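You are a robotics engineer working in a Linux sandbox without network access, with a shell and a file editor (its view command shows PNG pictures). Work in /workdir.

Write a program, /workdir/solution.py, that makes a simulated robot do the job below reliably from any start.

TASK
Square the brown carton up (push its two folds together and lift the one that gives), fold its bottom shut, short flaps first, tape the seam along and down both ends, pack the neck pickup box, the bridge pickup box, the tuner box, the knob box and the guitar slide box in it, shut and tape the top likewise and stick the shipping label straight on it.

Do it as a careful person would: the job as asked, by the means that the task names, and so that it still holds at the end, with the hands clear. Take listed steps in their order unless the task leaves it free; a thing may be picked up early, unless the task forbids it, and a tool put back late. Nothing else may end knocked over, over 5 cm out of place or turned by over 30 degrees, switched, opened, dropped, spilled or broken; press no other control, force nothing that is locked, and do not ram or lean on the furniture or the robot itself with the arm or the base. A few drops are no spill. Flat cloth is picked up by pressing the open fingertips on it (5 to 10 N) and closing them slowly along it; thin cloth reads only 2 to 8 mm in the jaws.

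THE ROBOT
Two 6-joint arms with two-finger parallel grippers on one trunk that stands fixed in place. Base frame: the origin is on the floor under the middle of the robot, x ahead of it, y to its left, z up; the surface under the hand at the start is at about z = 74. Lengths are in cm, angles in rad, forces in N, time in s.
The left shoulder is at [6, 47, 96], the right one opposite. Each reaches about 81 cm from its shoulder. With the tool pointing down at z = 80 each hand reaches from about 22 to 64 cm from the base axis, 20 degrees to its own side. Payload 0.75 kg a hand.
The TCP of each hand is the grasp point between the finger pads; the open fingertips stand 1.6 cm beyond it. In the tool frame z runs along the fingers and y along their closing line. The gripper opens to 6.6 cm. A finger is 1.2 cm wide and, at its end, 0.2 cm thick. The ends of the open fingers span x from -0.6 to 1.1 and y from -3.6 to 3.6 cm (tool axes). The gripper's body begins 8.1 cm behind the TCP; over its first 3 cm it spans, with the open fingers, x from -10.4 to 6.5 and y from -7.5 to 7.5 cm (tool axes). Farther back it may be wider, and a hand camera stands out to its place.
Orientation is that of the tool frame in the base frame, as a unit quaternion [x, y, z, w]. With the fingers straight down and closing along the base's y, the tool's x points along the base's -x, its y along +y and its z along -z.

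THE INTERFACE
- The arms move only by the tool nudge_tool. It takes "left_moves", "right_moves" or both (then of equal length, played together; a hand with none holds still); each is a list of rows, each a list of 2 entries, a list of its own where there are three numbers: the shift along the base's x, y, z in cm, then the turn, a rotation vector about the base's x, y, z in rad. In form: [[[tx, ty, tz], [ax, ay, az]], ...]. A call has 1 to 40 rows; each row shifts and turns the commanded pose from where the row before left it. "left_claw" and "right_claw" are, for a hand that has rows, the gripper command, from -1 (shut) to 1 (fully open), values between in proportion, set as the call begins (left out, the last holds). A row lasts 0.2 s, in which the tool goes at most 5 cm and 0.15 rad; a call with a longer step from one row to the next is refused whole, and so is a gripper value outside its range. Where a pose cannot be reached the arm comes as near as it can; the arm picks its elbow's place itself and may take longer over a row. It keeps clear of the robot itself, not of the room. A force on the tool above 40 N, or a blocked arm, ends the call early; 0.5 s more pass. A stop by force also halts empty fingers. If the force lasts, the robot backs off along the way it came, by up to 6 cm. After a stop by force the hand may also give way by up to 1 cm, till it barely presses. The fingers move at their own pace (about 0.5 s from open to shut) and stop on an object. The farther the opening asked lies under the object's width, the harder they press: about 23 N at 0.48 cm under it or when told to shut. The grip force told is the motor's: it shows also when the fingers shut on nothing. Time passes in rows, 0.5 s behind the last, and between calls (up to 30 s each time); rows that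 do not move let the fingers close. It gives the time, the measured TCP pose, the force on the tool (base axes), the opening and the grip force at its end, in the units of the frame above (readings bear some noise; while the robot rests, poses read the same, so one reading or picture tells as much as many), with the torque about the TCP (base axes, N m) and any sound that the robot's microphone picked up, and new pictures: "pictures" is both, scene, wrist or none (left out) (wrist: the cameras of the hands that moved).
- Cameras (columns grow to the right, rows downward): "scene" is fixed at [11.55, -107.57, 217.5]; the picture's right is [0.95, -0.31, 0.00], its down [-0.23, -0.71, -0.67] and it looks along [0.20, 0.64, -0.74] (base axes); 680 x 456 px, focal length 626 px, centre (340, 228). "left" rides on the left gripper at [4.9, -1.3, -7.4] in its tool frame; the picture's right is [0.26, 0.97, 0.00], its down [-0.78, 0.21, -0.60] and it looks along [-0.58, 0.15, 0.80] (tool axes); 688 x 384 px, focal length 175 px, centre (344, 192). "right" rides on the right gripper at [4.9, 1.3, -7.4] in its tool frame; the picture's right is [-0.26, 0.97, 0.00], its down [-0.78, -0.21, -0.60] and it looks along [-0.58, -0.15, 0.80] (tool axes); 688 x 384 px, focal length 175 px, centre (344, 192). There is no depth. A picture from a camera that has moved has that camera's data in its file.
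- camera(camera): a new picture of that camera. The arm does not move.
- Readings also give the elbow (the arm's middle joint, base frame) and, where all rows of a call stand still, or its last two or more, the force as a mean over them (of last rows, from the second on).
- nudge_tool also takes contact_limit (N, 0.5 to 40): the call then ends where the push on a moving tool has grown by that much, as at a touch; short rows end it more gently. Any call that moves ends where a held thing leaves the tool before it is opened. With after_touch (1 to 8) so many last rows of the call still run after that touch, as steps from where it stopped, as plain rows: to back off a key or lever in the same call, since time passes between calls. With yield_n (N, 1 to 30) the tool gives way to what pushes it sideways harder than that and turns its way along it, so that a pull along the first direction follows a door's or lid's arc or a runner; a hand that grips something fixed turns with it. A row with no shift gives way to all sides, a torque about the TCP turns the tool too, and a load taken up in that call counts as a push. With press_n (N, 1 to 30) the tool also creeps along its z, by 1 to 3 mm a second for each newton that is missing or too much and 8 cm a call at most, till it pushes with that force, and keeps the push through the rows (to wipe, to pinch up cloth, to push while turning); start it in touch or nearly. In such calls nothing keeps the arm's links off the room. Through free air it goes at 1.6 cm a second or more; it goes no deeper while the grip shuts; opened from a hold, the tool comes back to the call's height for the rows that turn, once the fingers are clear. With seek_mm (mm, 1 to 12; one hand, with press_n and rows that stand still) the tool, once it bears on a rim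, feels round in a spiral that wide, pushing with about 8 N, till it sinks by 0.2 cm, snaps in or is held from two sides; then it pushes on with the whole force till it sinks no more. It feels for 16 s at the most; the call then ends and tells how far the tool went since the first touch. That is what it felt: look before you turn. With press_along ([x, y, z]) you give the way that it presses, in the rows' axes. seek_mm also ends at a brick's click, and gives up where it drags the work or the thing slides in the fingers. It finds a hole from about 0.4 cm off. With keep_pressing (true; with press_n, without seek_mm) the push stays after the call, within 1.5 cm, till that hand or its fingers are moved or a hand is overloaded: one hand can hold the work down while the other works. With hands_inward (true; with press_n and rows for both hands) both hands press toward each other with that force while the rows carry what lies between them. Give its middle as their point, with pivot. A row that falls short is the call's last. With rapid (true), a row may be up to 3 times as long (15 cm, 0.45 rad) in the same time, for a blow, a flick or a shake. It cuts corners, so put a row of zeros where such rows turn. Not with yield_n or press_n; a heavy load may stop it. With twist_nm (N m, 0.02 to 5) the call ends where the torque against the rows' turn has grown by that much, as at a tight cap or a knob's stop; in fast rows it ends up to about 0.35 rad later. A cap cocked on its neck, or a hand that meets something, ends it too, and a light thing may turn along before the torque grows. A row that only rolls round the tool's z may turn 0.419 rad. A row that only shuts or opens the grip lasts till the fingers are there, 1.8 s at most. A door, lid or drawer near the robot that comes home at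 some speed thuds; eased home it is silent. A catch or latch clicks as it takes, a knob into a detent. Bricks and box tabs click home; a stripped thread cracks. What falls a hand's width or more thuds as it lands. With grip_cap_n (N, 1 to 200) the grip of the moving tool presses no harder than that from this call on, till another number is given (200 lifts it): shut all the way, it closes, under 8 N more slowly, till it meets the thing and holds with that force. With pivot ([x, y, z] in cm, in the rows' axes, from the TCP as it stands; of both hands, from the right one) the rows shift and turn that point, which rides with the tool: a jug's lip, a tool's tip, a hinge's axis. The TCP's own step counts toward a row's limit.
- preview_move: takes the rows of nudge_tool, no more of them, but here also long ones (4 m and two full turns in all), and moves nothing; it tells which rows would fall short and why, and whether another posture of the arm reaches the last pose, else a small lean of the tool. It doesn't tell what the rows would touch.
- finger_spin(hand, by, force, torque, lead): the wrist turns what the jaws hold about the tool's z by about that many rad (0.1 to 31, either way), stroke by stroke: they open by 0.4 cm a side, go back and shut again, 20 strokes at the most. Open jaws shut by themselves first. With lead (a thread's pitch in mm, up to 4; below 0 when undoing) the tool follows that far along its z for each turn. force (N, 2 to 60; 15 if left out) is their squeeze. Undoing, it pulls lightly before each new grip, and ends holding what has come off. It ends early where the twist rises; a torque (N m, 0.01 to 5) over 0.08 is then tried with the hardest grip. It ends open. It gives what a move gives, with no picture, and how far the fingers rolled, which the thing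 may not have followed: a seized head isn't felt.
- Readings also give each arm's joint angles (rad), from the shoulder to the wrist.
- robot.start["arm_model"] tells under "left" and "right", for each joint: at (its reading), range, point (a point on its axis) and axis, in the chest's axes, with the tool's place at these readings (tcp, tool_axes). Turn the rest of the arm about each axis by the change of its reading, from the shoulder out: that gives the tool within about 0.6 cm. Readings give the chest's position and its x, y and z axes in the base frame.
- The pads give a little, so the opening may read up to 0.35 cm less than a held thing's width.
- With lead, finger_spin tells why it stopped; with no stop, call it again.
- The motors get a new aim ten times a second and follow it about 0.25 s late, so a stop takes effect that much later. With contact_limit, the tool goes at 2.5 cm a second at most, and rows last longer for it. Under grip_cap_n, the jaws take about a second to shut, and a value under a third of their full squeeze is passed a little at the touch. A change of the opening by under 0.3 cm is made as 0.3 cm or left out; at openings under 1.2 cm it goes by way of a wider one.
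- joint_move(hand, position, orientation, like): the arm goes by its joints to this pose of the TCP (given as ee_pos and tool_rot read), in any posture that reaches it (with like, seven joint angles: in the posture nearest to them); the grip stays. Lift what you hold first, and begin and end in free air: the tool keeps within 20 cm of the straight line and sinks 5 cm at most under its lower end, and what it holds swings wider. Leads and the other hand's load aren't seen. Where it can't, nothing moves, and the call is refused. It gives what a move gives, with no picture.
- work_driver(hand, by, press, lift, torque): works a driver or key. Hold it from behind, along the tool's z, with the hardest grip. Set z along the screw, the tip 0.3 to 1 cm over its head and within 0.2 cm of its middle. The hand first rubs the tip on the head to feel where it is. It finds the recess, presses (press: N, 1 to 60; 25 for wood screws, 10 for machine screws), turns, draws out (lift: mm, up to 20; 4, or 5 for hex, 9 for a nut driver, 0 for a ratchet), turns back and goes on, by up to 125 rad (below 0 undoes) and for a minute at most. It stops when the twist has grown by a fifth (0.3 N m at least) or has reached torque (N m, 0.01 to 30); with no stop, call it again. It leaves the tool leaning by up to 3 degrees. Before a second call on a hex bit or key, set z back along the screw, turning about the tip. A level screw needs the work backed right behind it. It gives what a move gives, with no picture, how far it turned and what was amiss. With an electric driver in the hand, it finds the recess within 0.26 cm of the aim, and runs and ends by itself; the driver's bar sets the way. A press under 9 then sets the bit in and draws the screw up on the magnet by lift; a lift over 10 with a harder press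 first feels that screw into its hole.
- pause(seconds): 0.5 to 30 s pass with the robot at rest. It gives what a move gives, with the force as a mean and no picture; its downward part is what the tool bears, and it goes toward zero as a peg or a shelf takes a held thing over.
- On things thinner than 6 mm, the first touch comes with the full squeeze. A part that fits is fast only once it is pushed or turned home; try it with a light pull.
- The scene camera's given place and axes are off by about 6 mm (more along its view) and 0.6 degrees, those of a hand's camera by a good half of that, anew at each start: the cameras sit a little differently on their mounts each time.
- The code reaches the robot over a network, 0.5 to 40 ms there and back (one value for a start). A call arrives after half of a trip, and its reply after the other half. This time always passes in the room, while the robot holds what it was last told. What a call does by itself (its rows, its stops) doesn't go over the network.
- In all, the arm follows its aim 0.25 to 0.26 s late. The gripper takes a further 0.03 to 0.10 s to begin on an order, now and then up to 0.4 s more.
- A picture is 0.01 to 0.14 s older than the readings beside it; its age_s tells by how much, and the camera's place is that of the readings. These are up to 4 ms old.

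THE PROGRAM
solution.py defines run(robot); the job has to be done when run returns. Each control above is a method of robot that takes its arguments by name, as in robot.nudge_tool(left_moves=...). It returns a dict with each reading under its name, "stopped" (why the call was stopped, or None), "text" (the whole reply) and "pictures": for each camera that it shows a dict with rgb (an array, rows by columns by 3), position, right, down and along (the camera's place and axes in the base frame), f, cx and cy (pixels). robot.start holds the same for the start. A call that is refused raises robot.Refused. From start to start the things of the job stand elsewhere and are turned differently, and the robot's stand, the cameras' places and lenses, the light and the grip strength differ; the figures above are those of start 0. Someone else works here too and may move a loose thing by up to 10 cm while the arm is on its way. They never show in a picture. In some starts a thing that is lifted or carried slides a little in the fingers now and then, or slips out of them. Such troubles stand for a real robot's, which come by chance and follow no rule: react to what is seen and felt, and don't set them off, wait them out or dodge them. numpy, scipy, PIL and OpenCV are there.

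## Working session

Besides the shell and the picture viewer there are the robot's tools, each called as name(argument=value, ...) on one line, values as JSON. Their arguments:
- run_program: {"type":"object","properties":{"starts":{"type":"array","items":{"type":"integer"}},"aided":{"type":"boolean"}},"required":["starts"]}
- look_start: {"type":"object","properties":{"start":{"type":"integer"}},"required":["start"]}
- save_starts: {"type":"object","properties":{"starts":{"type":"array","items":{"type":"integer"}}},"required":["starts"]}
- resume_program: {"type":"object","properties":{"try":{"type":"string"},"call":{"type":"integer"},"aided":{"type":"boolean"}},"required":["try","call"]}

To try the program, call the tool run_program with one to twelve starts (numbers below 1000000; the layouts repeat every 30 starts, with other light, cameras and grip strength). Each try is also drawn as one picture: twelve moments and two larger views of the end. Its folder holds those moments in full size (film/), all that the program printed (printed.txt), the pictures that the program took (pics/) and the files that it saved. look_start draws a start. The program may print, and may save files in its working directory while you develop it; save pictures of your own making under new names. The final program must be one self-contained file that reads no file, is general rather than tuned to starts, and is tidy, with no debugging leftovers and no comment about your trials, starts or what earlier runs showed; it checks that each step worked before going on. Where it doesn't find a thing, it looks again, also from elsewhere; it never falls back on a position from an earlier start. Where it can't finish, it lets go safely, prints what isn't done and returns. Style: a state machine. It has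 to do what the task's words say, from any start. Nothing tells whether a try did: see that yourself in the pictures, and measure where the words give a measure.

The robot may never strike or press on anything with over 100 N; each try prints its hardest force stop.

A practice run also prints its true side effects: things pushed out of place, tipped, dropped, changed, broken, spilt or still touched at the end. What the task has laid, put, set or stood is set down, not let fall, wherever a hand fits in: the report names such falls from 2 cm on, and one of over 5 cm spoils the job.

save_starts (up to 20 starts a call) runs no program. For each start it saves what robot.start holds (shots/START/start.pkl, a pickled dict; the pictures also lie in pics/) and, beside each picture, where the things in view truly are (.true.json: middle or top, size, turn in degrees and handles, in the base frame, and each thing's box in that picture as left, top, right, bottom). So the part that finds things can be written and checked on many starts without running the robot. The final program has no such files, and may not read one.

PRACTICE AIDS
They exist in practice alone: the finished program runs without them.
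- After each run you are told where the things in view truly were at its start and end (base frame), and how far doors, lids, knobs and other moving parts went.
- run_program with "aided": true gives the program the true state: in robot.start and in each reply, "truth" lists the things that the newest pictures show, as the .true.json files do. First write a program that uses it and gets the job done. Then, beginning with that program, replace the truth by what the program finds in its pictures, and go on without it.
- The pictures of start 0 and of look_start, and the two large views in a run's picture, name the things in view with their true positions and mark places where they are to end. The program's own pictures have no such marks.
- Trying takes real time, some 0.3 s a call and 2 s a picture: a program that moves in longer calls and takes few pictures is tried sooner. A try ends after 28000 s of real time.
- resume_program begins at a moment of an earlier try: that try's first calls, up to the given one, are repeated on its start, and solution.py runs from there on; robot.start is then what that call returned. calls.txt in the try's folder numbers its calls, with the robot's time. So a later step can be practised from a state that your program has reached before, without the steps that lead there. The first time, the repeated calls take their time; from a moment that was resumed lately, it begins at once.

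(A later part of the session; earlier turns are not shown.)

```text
truly, at the start (base frame, cm): neck pickup box middle [35.7, 33.9, 75.8], turned 57.0 degrees; brown carton inside top [44.3, 14.0, 82.3], turned -90.0 degrees; bridge pickup box middle [45.3, 34.0, 75.8], turned -90.0 degrees; tuner box middle [40.6, 47.0, 75.7], turned -9.0 degrees; knob box middle [39.4, 54.5, 75.3], turned 178.0 degrees; guitar slide box middle [52.8, -38.6, 75.5], turned 140.0 degrees; shipping label middle [59.3, 38.0, 81.5], turned -90.0 degrees; brown carton back bottom flap middle [39.7, -2.0, 75.1], turned to 0.0 degrees (shut 90.0, open 0.0); brown carton front bottom flap middle [39.7, 14.0, 74.2], turned to 0.0 degrees (shut 90.0, open 0.0); brown carton left bottom flap middle [40.1, 17.0, 74.8], turned to 0.0 degrees (shut 90.0, open 0.0); brown carton back wall middle [48.8, -2.0, 75.1], turned to 178.0 degrees (shut 90.0, open 0.0); brown carton right wall middle [48.8, -5.0, 74.5], turned to 2.0 degrees (shut 90.0, open 0.0); brown carton left wall middle [48.8, 17.0, 74.8], turned to 2.0 degrees (shut 90.0, open 0.0); brown carton back top flap middle [57.9, -2.0, 75.1], turned to 0.0 degrees (shut 90.0, open 0.0); label feeder middle [61.9, 38.0, 77.7], turned -90.0 degrees; brown carton front top flap middle [57.9, 14.0, 74.2], turned to 0.0 degrees (shut 90.0, open 0.0)
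truly, at the end (base frame, cm): brown carton middle [50.3, 3.5, 79.2], turned -70.0 degrees; shipping label middle [39.4, -0.3, 84.5], turned -160.0 degrees; brown carton left wall middle [38.8, 11.2, 79.2], turned to 89.9 degrees (shut 90.0, open 0.0); brown carton left top flap middle [40.2, 7.4, 83.9], turned to 89.8 degrees (shut 90.0, open 0.0); label feeder middle [61.9, 38.0, 77.7], turned -90.0 degrees; brown carton front top flap middle [46.5, 2.1, 84.3], turned to 90.1 degrees (shut 90.0, open 0.0); brown carton back top flap middle [38.7, -0.7, 84.3], turned to 90.1 degrees (shut 90.0, open 0.0)
truly, parts that move: brown carton back bottom flap turns from 90 (shut) to 0 (open) degrees: 0 at the start, 0 to 90.3 on the way, 90 at the end; brown carton front bottom flap turns from 90 (shut) to 0 (open) degrees: 0 at the start, -0.1 to 90.3 on the way, 90 at the end; brown carton left bottom flap turns from 90 (shut) to 0 (open) degrees: 0 at the start, -24.3 to 106 on the way, 89.7 at the end; brown carton back wall turns from 90 (shut) to 0 (open) degrees: 178 at the start, 45 to 178 on the way, 90.1 at the end; brown carton right wall turns from 90 (shut) to 0 (open) degrees: 2 at the start, 2 to 135 on the way, 89.9 at the end; brown carton left wall turns from 90 (shut) to 0 (open) degrees: 2 at the start, 2 to 90.9 on the way, 89.9 at the end; brown carton back top flap turns from 90 (shut) to 0 (open) degrees: 0 at the start, -88.4 to 90.3 on the way, 90.1 at the end; brown carton front top flap turns from 90 (shut) to 0 (open) degrees: 0 at the start, -100 to 90.3 on the way, 90.1 at the end

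start 132: the program ran to its end; ended at 1050 s after 652 calls; force stops 0; side effects: none; picture: runs/147_start132/film.png
truly, at the start (base frame, cm): neck pickup box middle [37.3, 36.0, 75.8], turned 102.0 degrees; brown carton inside top [48.0, 19.0, 82.3], turned -100.0 degrees; bridge pickup box middle [48.6, 43.7, 75.8], turned -38.0 degrees; tuner box middle [47.7, 57.3, 75.7], turned 120.0 degrees; knob box middle [58.5, 57.6, 75.3], turned 130.0 degrees; guitar slide box middle [57.4, -33.6, 75.5], turned -144.0 degrees; shipping label middle [63.1, 42.3, 81.5], turned -94.0 degrees; brown carton back bottom flap middle [40.7, 4.0, 75.1], turned to 0.0 degrees (shut 90.0, open 0.0); brown carton left bottom flap middle [44.3, 22.7, 74.8], turned to 0.0 degrees (shut 90.0, open 0.0); brown carton front bottom flap middle [43.4, 19.8, 74.2], turned to 0.0 degrees (shut 90.0, open 0.0); brown carton back wall middle [49.7, 2.5, 75.1], turned to 178.0 degrees (shut 90.0, open 0.0); brown carton left wall middle [52.9, 21.2, 74.8], turned to 2.0 degrees (shut 90.0, open 0.0); red tape gun middle [48.1, -16.8, 76.9], turned 1.0 degrees; label feeder middle [65.7, 42.2, 77.7], turned -94.0 degrees; brown carton left top flap middle [61.5, 19.7, 74.8], turned to 0.0 degrees (shut 90.0, open 0.0); brown carton back top flap middle [58.7, 0.9, 75.1], turned to 0.0 degrees (shut 90.0, open 0.0)
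truly, at the end (base frame, cm): brown carton middle [49.0, 11.0, 79.2], turned -67.0 degrees; shipping label middle [38.1, 6.6, 84.5], turned -157.0 degrees; brown carton left top flap middle [38.6, 14.3, 83.9], turned to 89.8 degrees (shut 90.0, open 0.0); brown carton left wall middle [37.0, 18.0, 79.2], turned to 89.8 degrees (shut 90.0, open 0.0); brown carton front top flap middle [45.2, 9.4, 84.3], turned to 90.1 degrees (shut 90.0, open 0.0); brown carton back top flap middle [37.7, 6.1, 84.3], turned to 90.0 degrees (shut 90.0, open 0.0); brown carton back wall middle [33.9, 4.5, 79.2], turned to 90.2 degrees (shut 90.0, open 0.0); brown carton right top flap middle [44.3, 1.2, 83.9], turned to 89.8 degrees (shut 90.0, open 0.0); label feeder middle [65.7, 42.2, 77.7], turned -94.0 degrees
truly, parts that move: brown carton back bottom flap turns from 90 (shut) to 0 (open) degrees: 0 at the start, 0 to 90.3 on the way, 90 at the end; brown carton left bottom flap turns from 90 (shut) to 0 (open) degrees: 0 at the start, -22.1 to 108.1 on the way, 89.7 at the end; brown carton front bottom flap turns from 90 (shut) to 0 (open) degrees: 0 at the start, -0.1 to 90.3 on the way, 90 at the end; brown carton back wall turns from 90 (shut) to 0 (open) degrees: 178 at the start, 45 to 178 on the way, 90.2 at the end; brown carton left wall turns from 90 (shut) to 0 (open) degrees: 2 at the start, 2 to 90.8 on the way, 89.8 at the end; brown carton left top flap turns from 90 (shut) to 0 (open) degrees: 0 at the start, -74.3 to 104.5 on the way, 89.8 at the end; brown carton back top flap turns from 90 (shut) to 0 (open) degrees: 0 at the start, -95.6 to 90.3 on the way, 90 at the end; brown carton front top flap turns from 90 (shut) to 0 (open) degrees: 0 at the start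, -102 to 90.3 on the way, 90.1 at the end

start 133: the program ran to its end; ended at 1094 s after 672 calls; force stops 0; side effects: none; picture: runs/147_start133/film.png
truly, at the start (base frame, cm): brown carton middle [39.8, 12.2, 74.2], turned -68.0 degrees; neck pickup box middle [36.7, 33.6, 75.8], turned 142.0 degrees; brown carton inside top [35.7, 10.6, 82.3], turned -68.0 degrees; bridge pickup box middle [64.9, 24.3, 75.8], turned -85.0 degrees; tuner box middle [44.2, 49.3, 75.7], turned -145.0 degrees; knob box middle [31.8, 54.3, 75.3], turned -176.0 degrees; guitar slide box middle [62.1, -40.9, 75.5], turned 134.0 degrees; shipping label middle [55.0, 39.7, 81.5], turned -83.0 degrees; brown carton back bottom flap middle [37.4, -6.0, 75.1], turned to 0.0 degrees (shut 90.0, open 0.0); label feeder middle [57.6, 40.0, 77.7], turned -83.0 degrees; brown carton front bottom flap middle [31.4, 8.8, 74.2], turned to 0.0 degrees (shut 90.0, open 0.0); brown carton left bottom flap middle [30.6, 11.8, 74.8], turned to 0.0 degrees (shut 90.0, open 0.0); brown carton right bottom flap middle [38.9, -8.6, 74.5], turned to -0.0 degrees (shut 90.0, open 0.0); brown carton back wall middle [45.9, -2.6, 75.1], turned to 178.0 degrees (shut 90.0, open 0.0); brown carton left wall middle [38.7, 15.0, 74.8], turned to 2.0 degrees (shut 90.0, open 0.0); brown carton left top flap middle [46.8, 18.3, 74.8], turned to 0.0 degrees (shut 90.0, open 0.0)
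truly, at the end (base frame, cm): shipping label middle [38.3, -3.4, 84.5], turned -158.0 degrees; label feeder middle [57.6, 40.0, 77.7], turned -83.0 degrees; brown carton left wall middle [38.1, 7.6, 79.2], turned to 89.9 degrees (shut 90.0, open 0.0); brown carton left top flap middle [39.6, 3.8, 83.9], turned to 89.8 degrees (shut 90.0, open 0.0); brown carton front top flap middle [46.1, -1.2, 84.3], turned to 90.1 degrees (shut 90.0, open 0.0); brown carton back top flap middle [38.5, -4.3, 84.3], turned to 90.0 degrees (shut 90.0, open 0.0)
truly, parts that move: brown carton back bottom flap turns from 90 (shut) to 0 (open) degrees: 0 at the start, 0 to 90.3 on the way, 90 at the end; brown carton front bottom flap turns from 90 (shut) to 0 (open) degrees: 0 at the start, -0.1 to 90.3 on the way, 90 at the end; brown carton left bottom flap turns from 90 (shut) to 0 (open) degrees: 0 at the start, -23.6 to 107.3 on the way, 89.7 at the end; brown carton right bottom flap turns from 90 (shut) to 0 (open) degrees: -0 at the start, -21.7 to 96.3 on the way, 89.7 at the end; brown carton back wall turns from 90 (shut) to 0 (open) degrees: 178 at the start, 45 to 178 on the way, 90.1 at the end; brown carton left wall turns from 90 (shut) to 0 (open) degrees: 2 at the start, 2 to 135 on the way, 89.9 at the end; brown carton left top flap turns from 90 (shut) to 0 (open) degrees: 0 at the start, -73.7 to 107.5 on the way, 89.8 at the end; brown carton front top flap turns from 90 (shut) to 0 (open) degrees: 0 at the start, -93.4 to 90.3 on the way, 90.1 at the end
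fold_bottom: the flaps are not folded in

start 134: the program ran to its end; ended at 1069 s after 682 calls; force stops 0; side effects: none; picture: runs/147_start134/film.png
truly, at the start (base frame, cm): brown carton middle [43.8, 19.0, 74.2], turned -90.0 degrees; neck pickup box middle [31.8, 43.4, 75.8], turned 170.0 degrees; brown carton inside top [39.3, 19.0, 82.3], turned -90.0 degrees; bridge pickup box middle [44.5, 40.9, 75.8], turned 154.0 degrees; tuner box middle [30.4, 53.4, 75.7], turned -125.0 degrees; knob box middle [60.1, 31.7, 75.3], turned -90.0 degrees; guitar slide box middle [35.6, -31.2, 75.5], turned -26.0 degrees; shipping label middle [54.3, 43.0, 81.5], turned -90.0 degrees; brown carton back bottom flap middle [34.7, 3.0, 75.1], turned to 0.0 degrees (shut 90.0, open 0.0); brown carton back wall middle [43.8, 3.0, 75.1], turned to 178.0 degrees (shut 90.0, open 0.0); brown carton front bottom flap middle [34.7, 19.0, 74.2], turned to 0.0 degrees (shut 90.0, open 0.0); brown carton left bottom flap middle [35.1, 22.0, 74.8], turned to 0.0 degrees (shut 90.0, open 0.0); brown carton back top flap middle [52.9, 3.0, 75.1], turned to 0.0 degrees (shut 90.0, open 0.0); brown carton left wall middle [43.8, 22.0, 74.8], turned to 2.0 degrees (shut 90.0, open 0.0); red tape gun middle [46.2, -19.3, 76.9], turned 5.0 degrees; brown carton front top flap middle [52.9, 19.0, 74.2], turned to 0.0 degrees (shut 90.0, open 0.0)
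truly, at the end (base frame, cm): brown carton middle [49.7, 8.5, 79.2], turned -68.0 degrees; shipping label middle [38.5, 3.9, 84.5], turned -156.0 degrees; brown carton left top flap middle [39.5, 12.0, 83.9], turned to 89.8 degrees (shut 90.0, open 0.0); brown carton left wall middle [38.0, 15.7, 79.2], turned to 89.7 degrees (shut 90.0, open 0.0); label feeder middle [56.9, 43.0, 77.7], turned -90.0 degrees; brown carton front top flap middle [46.0, 6.9, 84.3], turned to 90.0 degrees (shut 90.0, open 0.0); brown carton back top flap middle [38.4, 3.8, 84.3], turned to 90.0 degrees (shut 90.0, open 0.0); brown carton back wall middle [34.6, 2.3, 79.2], turned to 90.3 degrees (shut 90.0, open 0.0); brown carton right top flap middle [44.8, -1.2, 83.9], turned to 89.8 degrees (shut 90.0, open 0.0)
truly, parts that move: brown carton back bottom flap turns from 90 (shut) to 0 (open) degrees: 0 at the start, 0 to 90.3 on the way, 90 at the end; brown carton back wall turns from 90 (shut) to 0 (open) degrees: 178 at the start, 45 to 178 on the way, 90.3 at the end; brown carton front bottom flap turns from 90 (shut) to 0 (open) degrees: 0 at the start, -0.1 to 90.3 on the way, 90 at the end; brown carton left bottom flap turns from 90 (shut) to 0 (open) degrees: 0 at the start, -23.6 to 107.8 on the way, 89.7 at the end; brown carton back top flap turns from 90 (shut) to 0 (open) degrees: 0 at the start, -91.7 to 90.3 on the way, 90 at the end; brown carton left wall turns from 90 (shut) to 0 (open) degrees: 2 at the start, 2 to 90.9 on the way, 89.7 at the end; brown carton front top flap turns from 90 (shut) to 0 (open) degrees: 0 at the start, -95 to 90.3 on the way, 90 at the end; brown carton left top flap turns from 90 (shut) to 0 (open) degrees: 0 at the start,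 -75.4 to 104 on the way, 89.8 at the end

start 135: the program ran to its end; ended at 570 s after 326 calls; force stops 1, the hardest at 40 N; side effects: none; picture: runs/147_start135/film.png
truly, at the start (base frame, cm): brown carton middle [43.2, 8.9, 74.2], turned -78.0 degrees; neck pickup box middle [34.9, 30.2, 75.8], turned -80.0 degrees; brown carton inside top [38.9, 8.0, 82.3], turned -78.0 degrees; bridge pickup box middle [45.3, 34.0, 75.8], turned -90.0 degrees; tuner box middle [53.3, 53.9, 75.7], turned 165.0 degrees; knob box middle [47.7, 44.8, 75.3], turned -101.0 degrees; guitar slide box middle [57.9, -41.3, 75.5], turned 153.0 degrees; shipping label middle [61.2, 36.4, 81.5], turned -70.0 degrees; brown carton back bottom flap middle [37.6, -8.6, 75.1], turned to 0.0 degrees (shut 90.0, open 0.0); brown carton front bottom flap middle [34.3, 7.0, 74.2], turned to 0.0 degrees (shut 90.0, open 0.0); brown carton left bottom flap middle [34.1, 10.0, 74.8], turned to 0.0 degrees (shut 90.0, open 0.0); brown carton right bottom flap middle [38.6, -11.5, 74.5], turned to -0.0 degrees (shut 90.0, open 0.0); label feeder middle [63.7, 37.3, 77.7], turned -70.0 degrees; brown carton back wall middle [46.5, -6.8, 75.1], turned to 178.0 degrees (shut 90.0, open 0.0); brown carton left wall middle [42.6, 11.8, 74.8], turned to 2.0 degrees (shut 90.0, open 0.0); brown carton right wall middle [47.1, -9.7, 74.5], turned to 2.0 degrees (shut 90.0, open 0.0)
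truly, at the end (base frame, cm): brown carton middle [49.1, 0.4, 79.2], turned -81.0 degrees; neck pickup box middle [34.9, 30.2, 75.8], turned -80.0 degrees; bridge pickup box middle [45.3, 34.0, 75.8], turned -90.0 degrees; tuner box middle [53.3, 53.9, 75.7], turned 165.0 degrees; knob box middle [47.7, 44.8, 75.3], turned -101.0 degrees; guitar slide box middle [57.9, -41.3, 75.5], turned 153.0 degrees; shipping label middle [61.2, 36.4, 81.5], turned -70.0 degrees; brown carton left top flap middle [39.1, 10.6, 88.0], turned to -6.0 degrees (shut 90.0, open 0.0); red tape gun middle [52.1, -63.9, 76.9], turned -52.0 degrees; brown carton left wall middle [39.2, 10.2, 79.2], turned to 90.0 degrees (shut 90.0, open 0.0); label feeder middle [63.7, 37.3, 77.7], turned -70.0 degrees; brown carton front top flap middle [49.0, 0.4, 88.4], turned to 1.2 degrees (shut 90.0, open 0.0); brown carton back top flap middle [32.9, -2.2, 88.4], turned to -1.2 degrees (shut 90.0, open 0.0); brown carton left bottom flap middle [39.9, 6.1, 74.6], turned to 89.8 degrees (shut 90.0, open 0.0)
truly, parts that move: brown carton back bottom flap turns from 90 (shut) to 0 (open) degrees: 0 at the start, 0 to 90.3 on the way, 90.1 at the end; brown carton front bottom flap turns from 90 (shut) to 0 (open) degrees: 0 at the start, -0.1 to 90.3 on the way, 90.1 at the end; brown carton left bottom flap turns from 90 (shut) to 0 (open) degrees: 0 at the start, -23.8 to 111.4 on the way, 89.8 at the end; brown carton right bottom flap turns from 90 (shut) to 0 (open) degrees: -0 at the start, -22.4 to 106 on the way, 89.8 at the end; brown carton back wall turns from 90 (shut) to 0 (open) degrees: 178 at the start, 45 to 178 on the way, 90 at the end; brown carton left wall turns from 90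 (shut) to 0 (open) degrees: 2 at the start, 2 to 91.4 on the way, 90 at the end; brown carton right wall turns from 90 (shut) to 0 (open) degrees: 2 at the start, 2 to 135 on the way, 90 at the end; brown carton left top flap turns from 90 (shut) to 0 (open) degrees: 0 at the start, -13.3 to 3.8 on the way, -6 at the end
turn_over: stopped in row 8 (left hand): the force on the tool passed its limit at 40 N (the readings are from after the stop); the commanded pose is now the measured one
turn_over: the carton is not to be seen
turn_over: the carton is not to be seen
turn_over: the carton is not to be seen
turn_over: the carton is not to be seen
turn_over: the carton is not to be seen
Not done: turn_over, open_top, pack_boxes, fold_top, tape_top, put_label, return_gun
```

View /workdir/runs/147_start128/film.png

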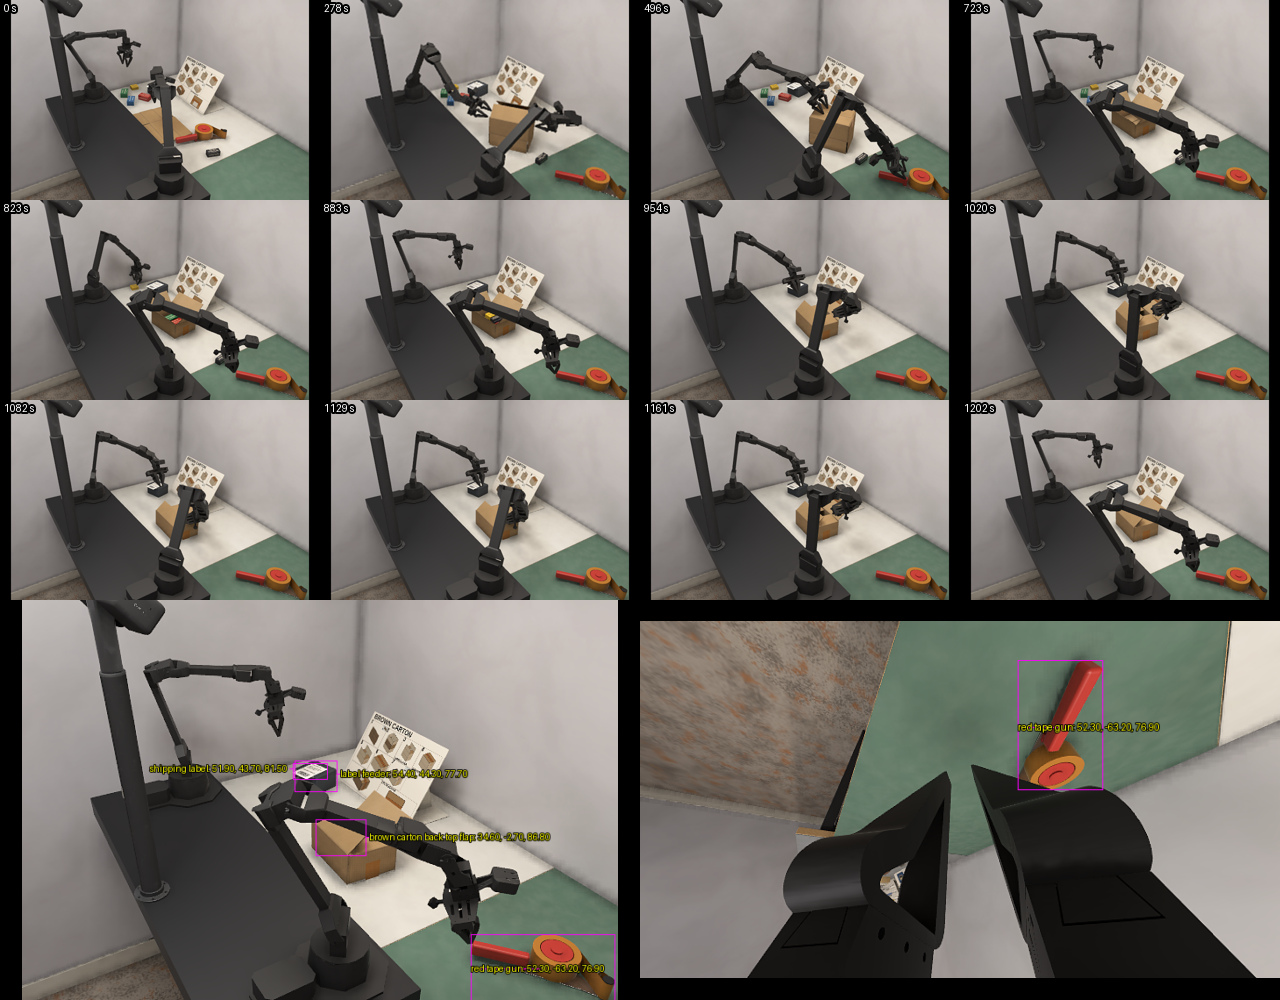

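View /workdir/runs/147_start135/film.png

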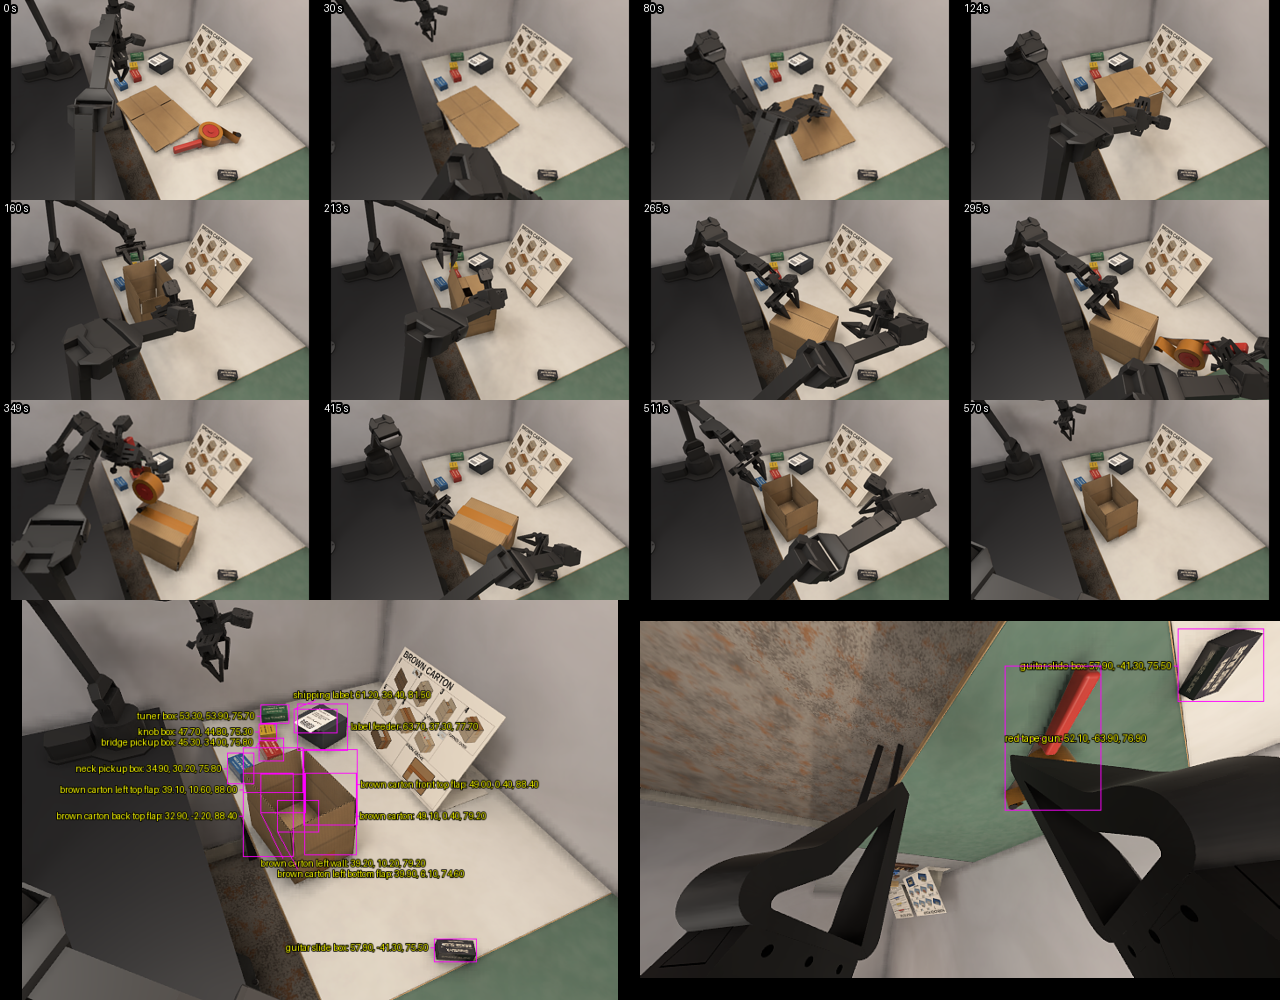

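```bash
cd /workdir; ls runs/147_start128 runs/147_start128/pics | head -30; ls runs/147_start128/pics | wc -l; ls runs/147_start135/pics | wc -l; head -c 600 runs/147_start135/calls.txt; cat sheet.py; ls *.py
```

```text
runs/147_start128:
calls.txt
film
film.png
pics
printed.txt
solution.py

runs/147_start128/pics:
000_left.json
000_left.png
000_right.json
000_right.png
000_scene.json
000_scene.png
002_right.json
002_right.png
005_scene.json
005_scene.png
006_left.json
006_left.png
007_scene.json
007_scene.png
008_left.json
008_left.png
009_scene.json
009_scene.png
010_right.json
010_right.png
012_scene.json
568
240
1 3.4 s nudge_tool
2 3.4 s camera
3 7.1 s nudge_tool
4 7.2 s camera
5 7.2 s camera
6 9.8 s camera
7 9.8 s camera
8 9.9 s camera
9 9.9 s camera
10 14.9 s nudge_tool
11 14.9 s camera
12 14.9 s camera
13 17.3 s nudge_tool
14 18.0 s nudge_tool
15 19.9 s nudge_tool
16 21.6 s nudge_tool
17 25.2 s nudge_tool
18 28.9 s nudge_tool
19 30.4 s nudge_tool
20 31.6 s nudge_tool
21 31.6 s camera
22 31.7 s camera
23 35.0 s nudge_tool
24 35.2 s camera
25 35.2 s camera
26 35.2 s camera
27 40.7 s nudge_tool
28 40.7 s camera
29 40.7 s camera
30 40.8 s camera
31 42.1 s nudge_tool
32 45.0 s nudge_tool
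33 47.9 s nudgimport sys,glob,re
from PIL import Image
run,a,b=sys.argv[1],int(sys.argv[2]),int(sys.argv[3]); which=sys.argv[4:] or ['left','right','scene']
fs=sorted(glob.glob('/workdir/runs/%s/pics/*.png'%run),key=lambda f:int(re.search(r'(\d+)_\w+\.png',f).group(1)))
sel=[f for f in fs if a<=int(re.search(r'(\d+)_\w+\.png',f).group(1))<=b and any(w in f.split('/')[-1] for w in which)]
print([f.split('/')[-1] for f in sel])
W=Image.new('RGB',(688*3,400*((len(sel)+2)//3)))
for i,f in enumerate(sel):
    im=Image.open(f); im=im.crop((0,0,688,400)) if 'scene' in f else im
    W.paste(im,(688*(i%3),400*(i//3)))
W=W.resize((W.width*3//4,W.height*3//4)); W.save('/workdir/v.png'); print(W.size)
before_tidy.py
c.py
cat2.py
e114.py
e115.py
e117.py
e118.py
e135.py
ed.py
fin.py
flipq.py
geo.py
h_draw.py
h_f.py
h_g.py
h_l.py
h_r.py
h_x.py
hook_grasp.py
idx.py
kin.py
lagsheet.py
lean.py
lean2.py
lean3.py
lean4.py
mkmulti.py
mock.py
mont.py
moved.py
multi.py
pinsheet.py
pk.py
probe.py
pv.py
q.py
q2.py
replay.py
rl.py
sheet.py
show.py
solution.py
solution_120.py
solution_139.py
solution_147.py
st1.py
synth.py
t.py
t_a.py
t_b.py
t_c.py
t_cov.py
t_d.py
t_e.py
t_f.py
t_fold.py
t_fold2.py
t_fp.py
t_g.py
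t_h.py
t_reach.py
t_same.py
t_scan.py
t_scan2.py
t_wall.py
tab.py
top.py
unused.py
util.py
vt.py
```

```bash
cd /workdir && cat new/eyes.py && sed -n '/class Carton/,$p' new/things.py && cat replay.py
```

```text
STAND = Pose((0, 0, 41.5)), (32, 130, 83)
REST = {'left': place((36, 36, 102), tool(-25, 10)), 'right': place((26, -64, 95), tool(-40, 20))}
VANTAGES = [{'left': REST['left'], 'right': place((38, -24, 102), tool(25, 10))},
            {'left': place((42, 32, 100), tool(25, 0)), 'right': place((36, -44, 100), tool(25, 0))},
            {'left': place((48, 32, 100), tool(-45, 20)), 'right': place((48, -38, 100), tool(25, 20))},
            {'left': place((42, 38, 100), tool(-45, 0)), 'right': place((48, -26, 100), tool(45, 0))}]


class Eyes(Body):
    """The robot with its cameras, and what it has seen."""

    def __init__(self, robot):
        super().__init__(robot)
        self.errors, self.tints, self.views = Errors(self.arm), {}, []
        self.flat, self.gun, self.label, self.items, self.carton = Tube(), Gun(), the_label(), the_items(), None

    def look(self, *cameras, loaded=()):
        """New views, with the arms left out of them. A `loaded` hand bears on something, which bends its arm."""
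        views = []
        for camera in cameras or CAMERAS:
            view = View(self.robot.camera(camera=camera)['pictures'][camera], camera, self.arm)
            view.site, view.unrest = self.errors.site(view), 3.5 if camera in loaded else 1
            view.error = self.errors.predict([view])[0]
            for arm in self.arm.values():
                for piece in arm.pieces() if arm is not view.arm else ():
                    view.hide(piece)
            if camera not in self.tints:
                self.tints[camera] = view.table_tint()
            view.balance(self.tints[camera])
            views.append(view)
        return views

    def best_fit(self, shape, guesses, spread, views, bar=.3):
        """The best of the fits from several guesses, or None where none of them is borne out."""
        fits = [Fit(shape, guess, spread, views, self.errors, bar) for guess in guesses]
        return max((fit for fit in fits if fit.merit > 3 and fit.quality > bar + .06), key=lambda fit: fit.merit, default=None)

    def learn(self, fit):
        """Corrects the arms and cameras by a clear sighting."""
        if fit.quality > .48:
            self.errors.learn(fit.views, *fit.lesson())
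        for view in fit.views:
            view.error = self.errors.predict([view])[0]

    def pick_out(self, thing, views):
        """Finds a thing anywhere in the views, or more faintly where it was last; gives its pose, or None."""
        for view in views if self.carton else ():
            view.hide(self.carton.corners())
        last = [figures_of(thing.pose)] if thing.pose else []
        fit = self.best_fit(thing.shape, thing.guesses(likely_places(views, *thing.search) + last), thing.leeway(), views)
        fit = fit or self.best_fit(thing.shape, thing.guesses(last), thing.leeway(), views, bar=.22)
        if fit:
            self.learn(fit)
            thing.adopt(fit.figures)
            return thing.pose

    def spot(self, thing, *cameras):
        """Where a thing is now, seen from where the hands are."""
        if not self.pick_out(thing, self.look(*cameras)):
            raise Failed('the %s is not to be seen' % thing.name)
        return thing.pose

    def rest(self, *hands, at=REST):
        """Takes hands up and out of the way."""
        hands = hands or HANDS
        for h in hands:
            if self.arm[h].aim[4] < 0:
                self.swing(h, REST[h], 1)
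        self.travel(95, **{h: at[h] for h in hands})

    def find(self, thing, *hands):
        """Looks for a thing from where the hands are, then from other places with the free `hands`."""
        for vantage in [None] + VANTAGES:
            if vantage:
                self.rest(*hands, at=vantage)
            if self.pick_out(thing, self.look('scene', *hands)):
                return thing.pose
        raise Failed('the %s is not to be found' % thing.name)

    def close_on(self, thing, hover, *hands):
        """Has the hands `hover` at a thing, and again if it turns out to have moved; gives its pose."""
        for _ in range(4):
            expected = thing.pose
            hover(expected)
            if not self.pick_out(thing, self.look('scene', *hands)):
                self.find(thing, *hands)
            elif np.linalg.norm(thing.pose.p - expected.p) < 1.5 and abs(wrap(thing.pose.yaw - expected.yaw, 180)) < 10:
                return thing.pose
        raise Failed('the %s keeps moving' % thing.name)

    def see_tube(self, *angles, loaded=()):
        """The angle of the lying carton's walls, looked for near the given ones."""
        guesses, views = [np.r_[figures_of(self.flat.pose), a] for a in angles], self.look(loaded=loaded)
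        fit = self.best_fit(tube_faces, guesses, (1, 1, 3, 9), views) or self.best_fit(tube_faces, guesses, (4, 4, 12, 12), views)
        if not fit:
            raise Failed('the carton is not lying as it should')
        self.learn(fit)
        self.flat.adopt(fit.figures)
        self.flat.angle = max(2., fit.figures[3])
        return self.flat.angle

    def see_wall(self):
        """Finds the wall on the left, where the table's white ends."""
        ys, score = np.arange(52, 90, .25), 0
        for view in self.look('scene', 'left'):
            shade = view.shades(np.stack(np.broadcast_arrays(np.arange(30., 76), ys[:, None], TABLE), -1))
            drop = shade[:-6] - shade[6:]
            score += np.nan_to_num(np.clip(3 * drop[..., 1] - 2 * drop[..., 2], -.1, .15) * (shade[:-6].mean(-1) > -.6)).mean(1)
        self.left.wall = ys[score.argmax() + 3] + 1

    def see_carton(self, *cameras, flaps=None, loaded=(), survey=False):
        """The frame of the upright carton, whose upper `flaps` are about as given. A `survey` tries all their angles."""
        carton, views = self.carton, self.look(*cameras, loaded=loaded)
        if flaps is not None:
            carton.upper = vec(*flaps)
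        guess, spread = carton.figures(), carton.spread(1.3, 9)
        fit = self.best_fit(carton.shape, [guess], spread, views)
        if not fit or fit.quality < .5:
            places = likely_places(views, CARD, ringed(WIDE, LONG), carton.frame.p[2] + 3, BOTH_HALVES, np.arange(-60, 61, 15), 2)
            places += [guess[:3] + (0, 0, turn) for turn in (-20, -10, 0, 10, 20)]
            fit = self.best_fit(carton.shape, [np.r_[p, guess[3:]] for p in places], carton.spread(2, 14), views)
            fit = fit or Fit(carton.shape, guess, carton.spread(.5, 5), views, self.errors, .3)
        if survey or fit.quality < .5:
            fit = self.best_fit(carton.shape, [self.scan_flaps(fit)], carton.spread(.5, 5), views)
        if not fit:
            raise Failed('the carton is not to be seen')
        self.learn(fit)
        carton.adopt(fit.figures)
        self.views = views
        return carton.frame

    def see_stance(self):
        """Finds the carton with one end shut, and whether that end is up, down or towards the robot."""
        views = self.look()
        places = likely_places(views, CARD, ringed(WIDE, LONG), TABLE + 15, BOTH_HALVES, np.arange(-60, 61, 15), 2)
        stances = [Carton(level_pose(*at, height), [upper] * 4, [90 - upper] * 4, tilt)
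                   for at in places + [figures_of(self.carton.frame)]
                   for height, upper, tilt in ((ON_SKIRT, 90, 0), (ON_BOTTOM, 0, 0), (WIDE / 2, 0, 90))]
        fit = self.best_fit(Carton.shape, [stance.figures() for stance in stances], stances[0].spread(2, 3), views)
        if not fit:
            raise Failed('the carton is not to be seen')
        self.carton = min(stances, key=lambda stance: abs(stance.frame.p[2] - fit.figures[3]))
        self.carton.adopt(fit.figures)

    def scan_flaps(self, fit):
        """The figures of a fit, with each upper flap at the angle that the views bear out best."""
        fit.apply()
        figures = fit.figures.copy()
        for k in (7, 8, 5, 6):
            def merit(angle):
                evidence, count = support(Carton.shape(np.r_[figures[:k], angle, figures[k + 1:]]), fit.views, 3)
                return evidence - .32 * count - 7 * (angle != figures[k])
            figures[k] = max([figures[k], *range(-60, 96, 7)], key=merit)
        return figures

    def obstacles(self, *others):
        """The boxes that hold the robot's stand, the wall and everything on the table but the `others`."""
        boxes = [box for thing in [self.flat, self.gun, self.label] + self.items if thing not in others for box in thing.boxes()]
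        boxes += [STAND, (Pose((50, self.left.wall + 10, TABLE)), (200, 20, 200))]
        return boxes + ([(self.carton.frame, (29, 33, 22))] if self.carton else [])
class Carton:
    """The squared carton: its level frame (y along its length), its walls' angle, the flaps above and below, and its tilt."""

    def __init__(self, frame, upper, lower, tilt=0.):
        self.frame, self.angle, self.upper, self.lower, self.tilt = frame, 90., vec(*upper), vec(*lower), tilt

    @property
    def on_skirt(self):
        return self.lower.max() < 45

    def figures(self):
        return np.r_[figures_of(self.frame), self.frame.p[2], self.angle, self.upper, self.lower, self.tilt]

    def spread(self, loose, flaps):
        """How far the figures may be off: the place by `loose` cm, the upper flaps by `flaps` degrees."""
        return np.r_[loose, loose, 3.5 * loose, .1, 2.5 * self.on_skirt, np.broadcast_to(flaps, 4), [3 * self.on_skirt] * 4, 0]

    @staticmethod
    def shape(f):
        return posed(carton_faces(f[4], f[5:9], f[9:13]), Pose((f[0], f[1], f[3]), Rz(f[2]) @ Ry(f[13])))

    def adopt(self, f):
        self.frame, self.angle = Pose((f[0], f[1], self.frame.p[2]), Rz(f[2])), f[4]
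        self.upper = np.minimum(f[5:9], (110, 110, 90, 90))

    def corners(self):
        faces = self.shape(self.figures())
        return np.vstack([faces[:, 0] + a * faces[:, 1] + b * faces[:, 2] for a in (-1, 1) for b in (-1, 1)])


def clearance(points, boxes):
    """The least distance of the points from any of the boxes (frame, size)."""
    outs = [np.abs(frame.local(points)) - np.divide(size, 2) for frame, size in boxes]
    return min([(np.linalg.norm(np.maximum(out, 0), axis=1) + np.minimum(out.max(1), 0)).min() for out in outs], default=99.)
"""replay.py RUN START HOOKFILE: reruns a try's own program on its recorded replies"""
import os; os.environ['OPENBLAS_NUM_THREADS']='1'
import sys,pickle,glob,numpy as np
from PIL import Image
d=f'/workdir/runs/{sys.argv[1]}_start{sys.argv[2]}'; D=pickle.load(open(d+'/data.pkl','rb'))
F=sorted(glob.glob(d+'/pics/*.png'),key=lambda f:int(f.split('/')[-1].split('_')[0]))[3:]
hook=open(sys.argv[3]).read(); w=f'/tmp/rp{sys.argv[1]}_{sys.argv[2]}'; os.makedirs(w,exist_ok=True); os.chdir(w)
N={'REPLAY':True,'__name__':'s','TAG':f'{sys.argv[1]}_{sys.argv[2]}'}; exec(compile(open(d+'/solution.py').read(),'solution.py','exec'),N); N['cv2'].setNumThreads(1)
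exec(hook,N)
class R:
    class Refused(Exception): pass
    start=D['start']; rec=iter(D['rec']); pics=iter(F)
    def __getattr__(s,name):
        def call(**k):
            n,o,p,c=next(s.rec)
            if n!=name: print('diverged',c); raise N['Halt']
            if p: o=dict(o,pictures={a:dict(b,rgb=np.array(Image.open(next(s.pics)).convert('RGB'))) for a,b in p.items()})
            return o
        return call
N['run'](R()); N.get('FINISH',lambda:0)()
```

```bash
cd /workdir && awk '$1>=262' runs/147_start135/calls.txt | awk '{printf "%s:%s:%s ", $1,$2,substr($4,1,3)}'; echo; ls runs/147_start135/pics/*.png | xargs -n1 basename | sort -n | tail -42 | tr '\n' ' '; cat runs/147_start135/pics/$(ls runs/147_start135/pics | grep left.json | sort -n | tail -1)
```

```text
262:437.4:nud 263:437.5:cam 264:437.5:cam 265:437.5:cam 266:439.0:nud 267:441.0:nud 268:442.3:nud 269:443.8:nud 270:444.6:nud 271:447.3:nud 272:450.3:nud 273:452.0:joi 274:453.8:nud 275:455.9:nud 276:461.7:nud 277:467.8:nud 278:467.8:cam 279:467.9:cam 280:467.9:cam 281:471.1:nud 282:472.4:nud 283:473.1:nud 284:473.8:nud 285:477.1:nud 286:483.1:nud 287:489.4:nud 288:489.4:cam 289:489.5:cam 290:489.5:cam 291:492.6:nud 292:494.1:nud 293:494.8:nud 294:495.5:nud 295:498.9:nud 296:504.8:nud 297:510.9:nud 298:511.0:cam 299:511.0:cam 300:511.0:cam 301:514.2:nud 302:515.7:nud 303:516.4:nud 304:517.1:nud 305:520.5:nud 306:526.6:nud 307:532.7:nud 308:532.8:cam 309:532.8:cam 310:532.8:cam 311:536.4:nud 312:538.1:nud 313:538.9:nud 314:539.6:nud 315:542.9:nud 316:548.8:nud 317:555.1:nud 318:555.1:cam 319:555.1:cam 320:555.2:cam 321:557.7:nud 322:559.2:nud 323:559.9:nud 324:560.6:nud 325:564.0:nud 326:569.9:nud 
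206_scene.png 207_left.png 209_scene.png 210_right.png 212_scene.png 213_right.png 220_left.png 221_right.png 222_scene.png 225_left.png 226_right.png 227_scene.png 235_left.png 236_right.png 237_scene.png 242_left.png 243_right.png 244_scene.png 270_left.png 271_right.png 272_scene.png 279_left.png 280_right.png 281_scene.png 292_left.png 293_right.png 294_scene.png 308_left.png 309_right.png 310_scene.png 318_left.png 319_right.png 320_scene.png 328_left.png 329_right.png 330_scene.png 338_left.png 339_right.png 340_scene.png 348_left.png 349_right.png 350_scene.png {"position": [23.43, 4.5, 106.52], "right": [0.66, 0.73, -0.1774], "down": [0.2931, -0.0327, 0.9555], "along": [0.6918, -0.6826, -0.2355], "f": 175.4, "cx": 344.0, "cy": 192.0, "age_s": 0.046}
```

```bash
cd /workdir && python3 sheet.py 147_start135 270 320; awk '$1>=225 && $1<=264' runs/147_start135/calls.txt | awk '{printf "%s:%s:%s ", $1,$2,substr($4,1,3)}'
```

```text
['270_left.png', '271_right.png', '272_scene.png', '279_left.png', '280_right.png', '281_scene.png', '292_left.png', '293_right.png', '294_scene.png', '308_left.png', '309_right.png', '310_scene.png', '318_left.png', '319_right.png', '320_scene.png']
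(1548, 1500)
225:349.0:nud 226:350.7:nud 227:359.2:nud 228:360.7:nud 229:361.6:nud 230:365.3:nud 231:368.2:nud 232:369.8:nud 233:373.7:nud 234:379.0:nud 235:381.1:nud 236:386.7:nud 237:389.0:nud 238:392.7:nud 239:394.2:nud 240:395.3:nud 241:399.9:nud 242:399.9:cam 243:399.9:cam 244:400.0:cam 245:401.9:nud 246:403.6:nud 247:405.3:joi 248:407.0:nud 249:413.5:nud 250:414.9:nud 251:414.9:cam 252:414.9:cam 253:414.9:cam 254:416.0:nud 255:416.7:nud 256:417.4:nud 257:418.2:nud 258:420.1:nud 259:421.8:nud 260:426.6:nud 261:435.1:nud 262:437.4:nud 263:437.5:cam 264:437.5:cam 
```

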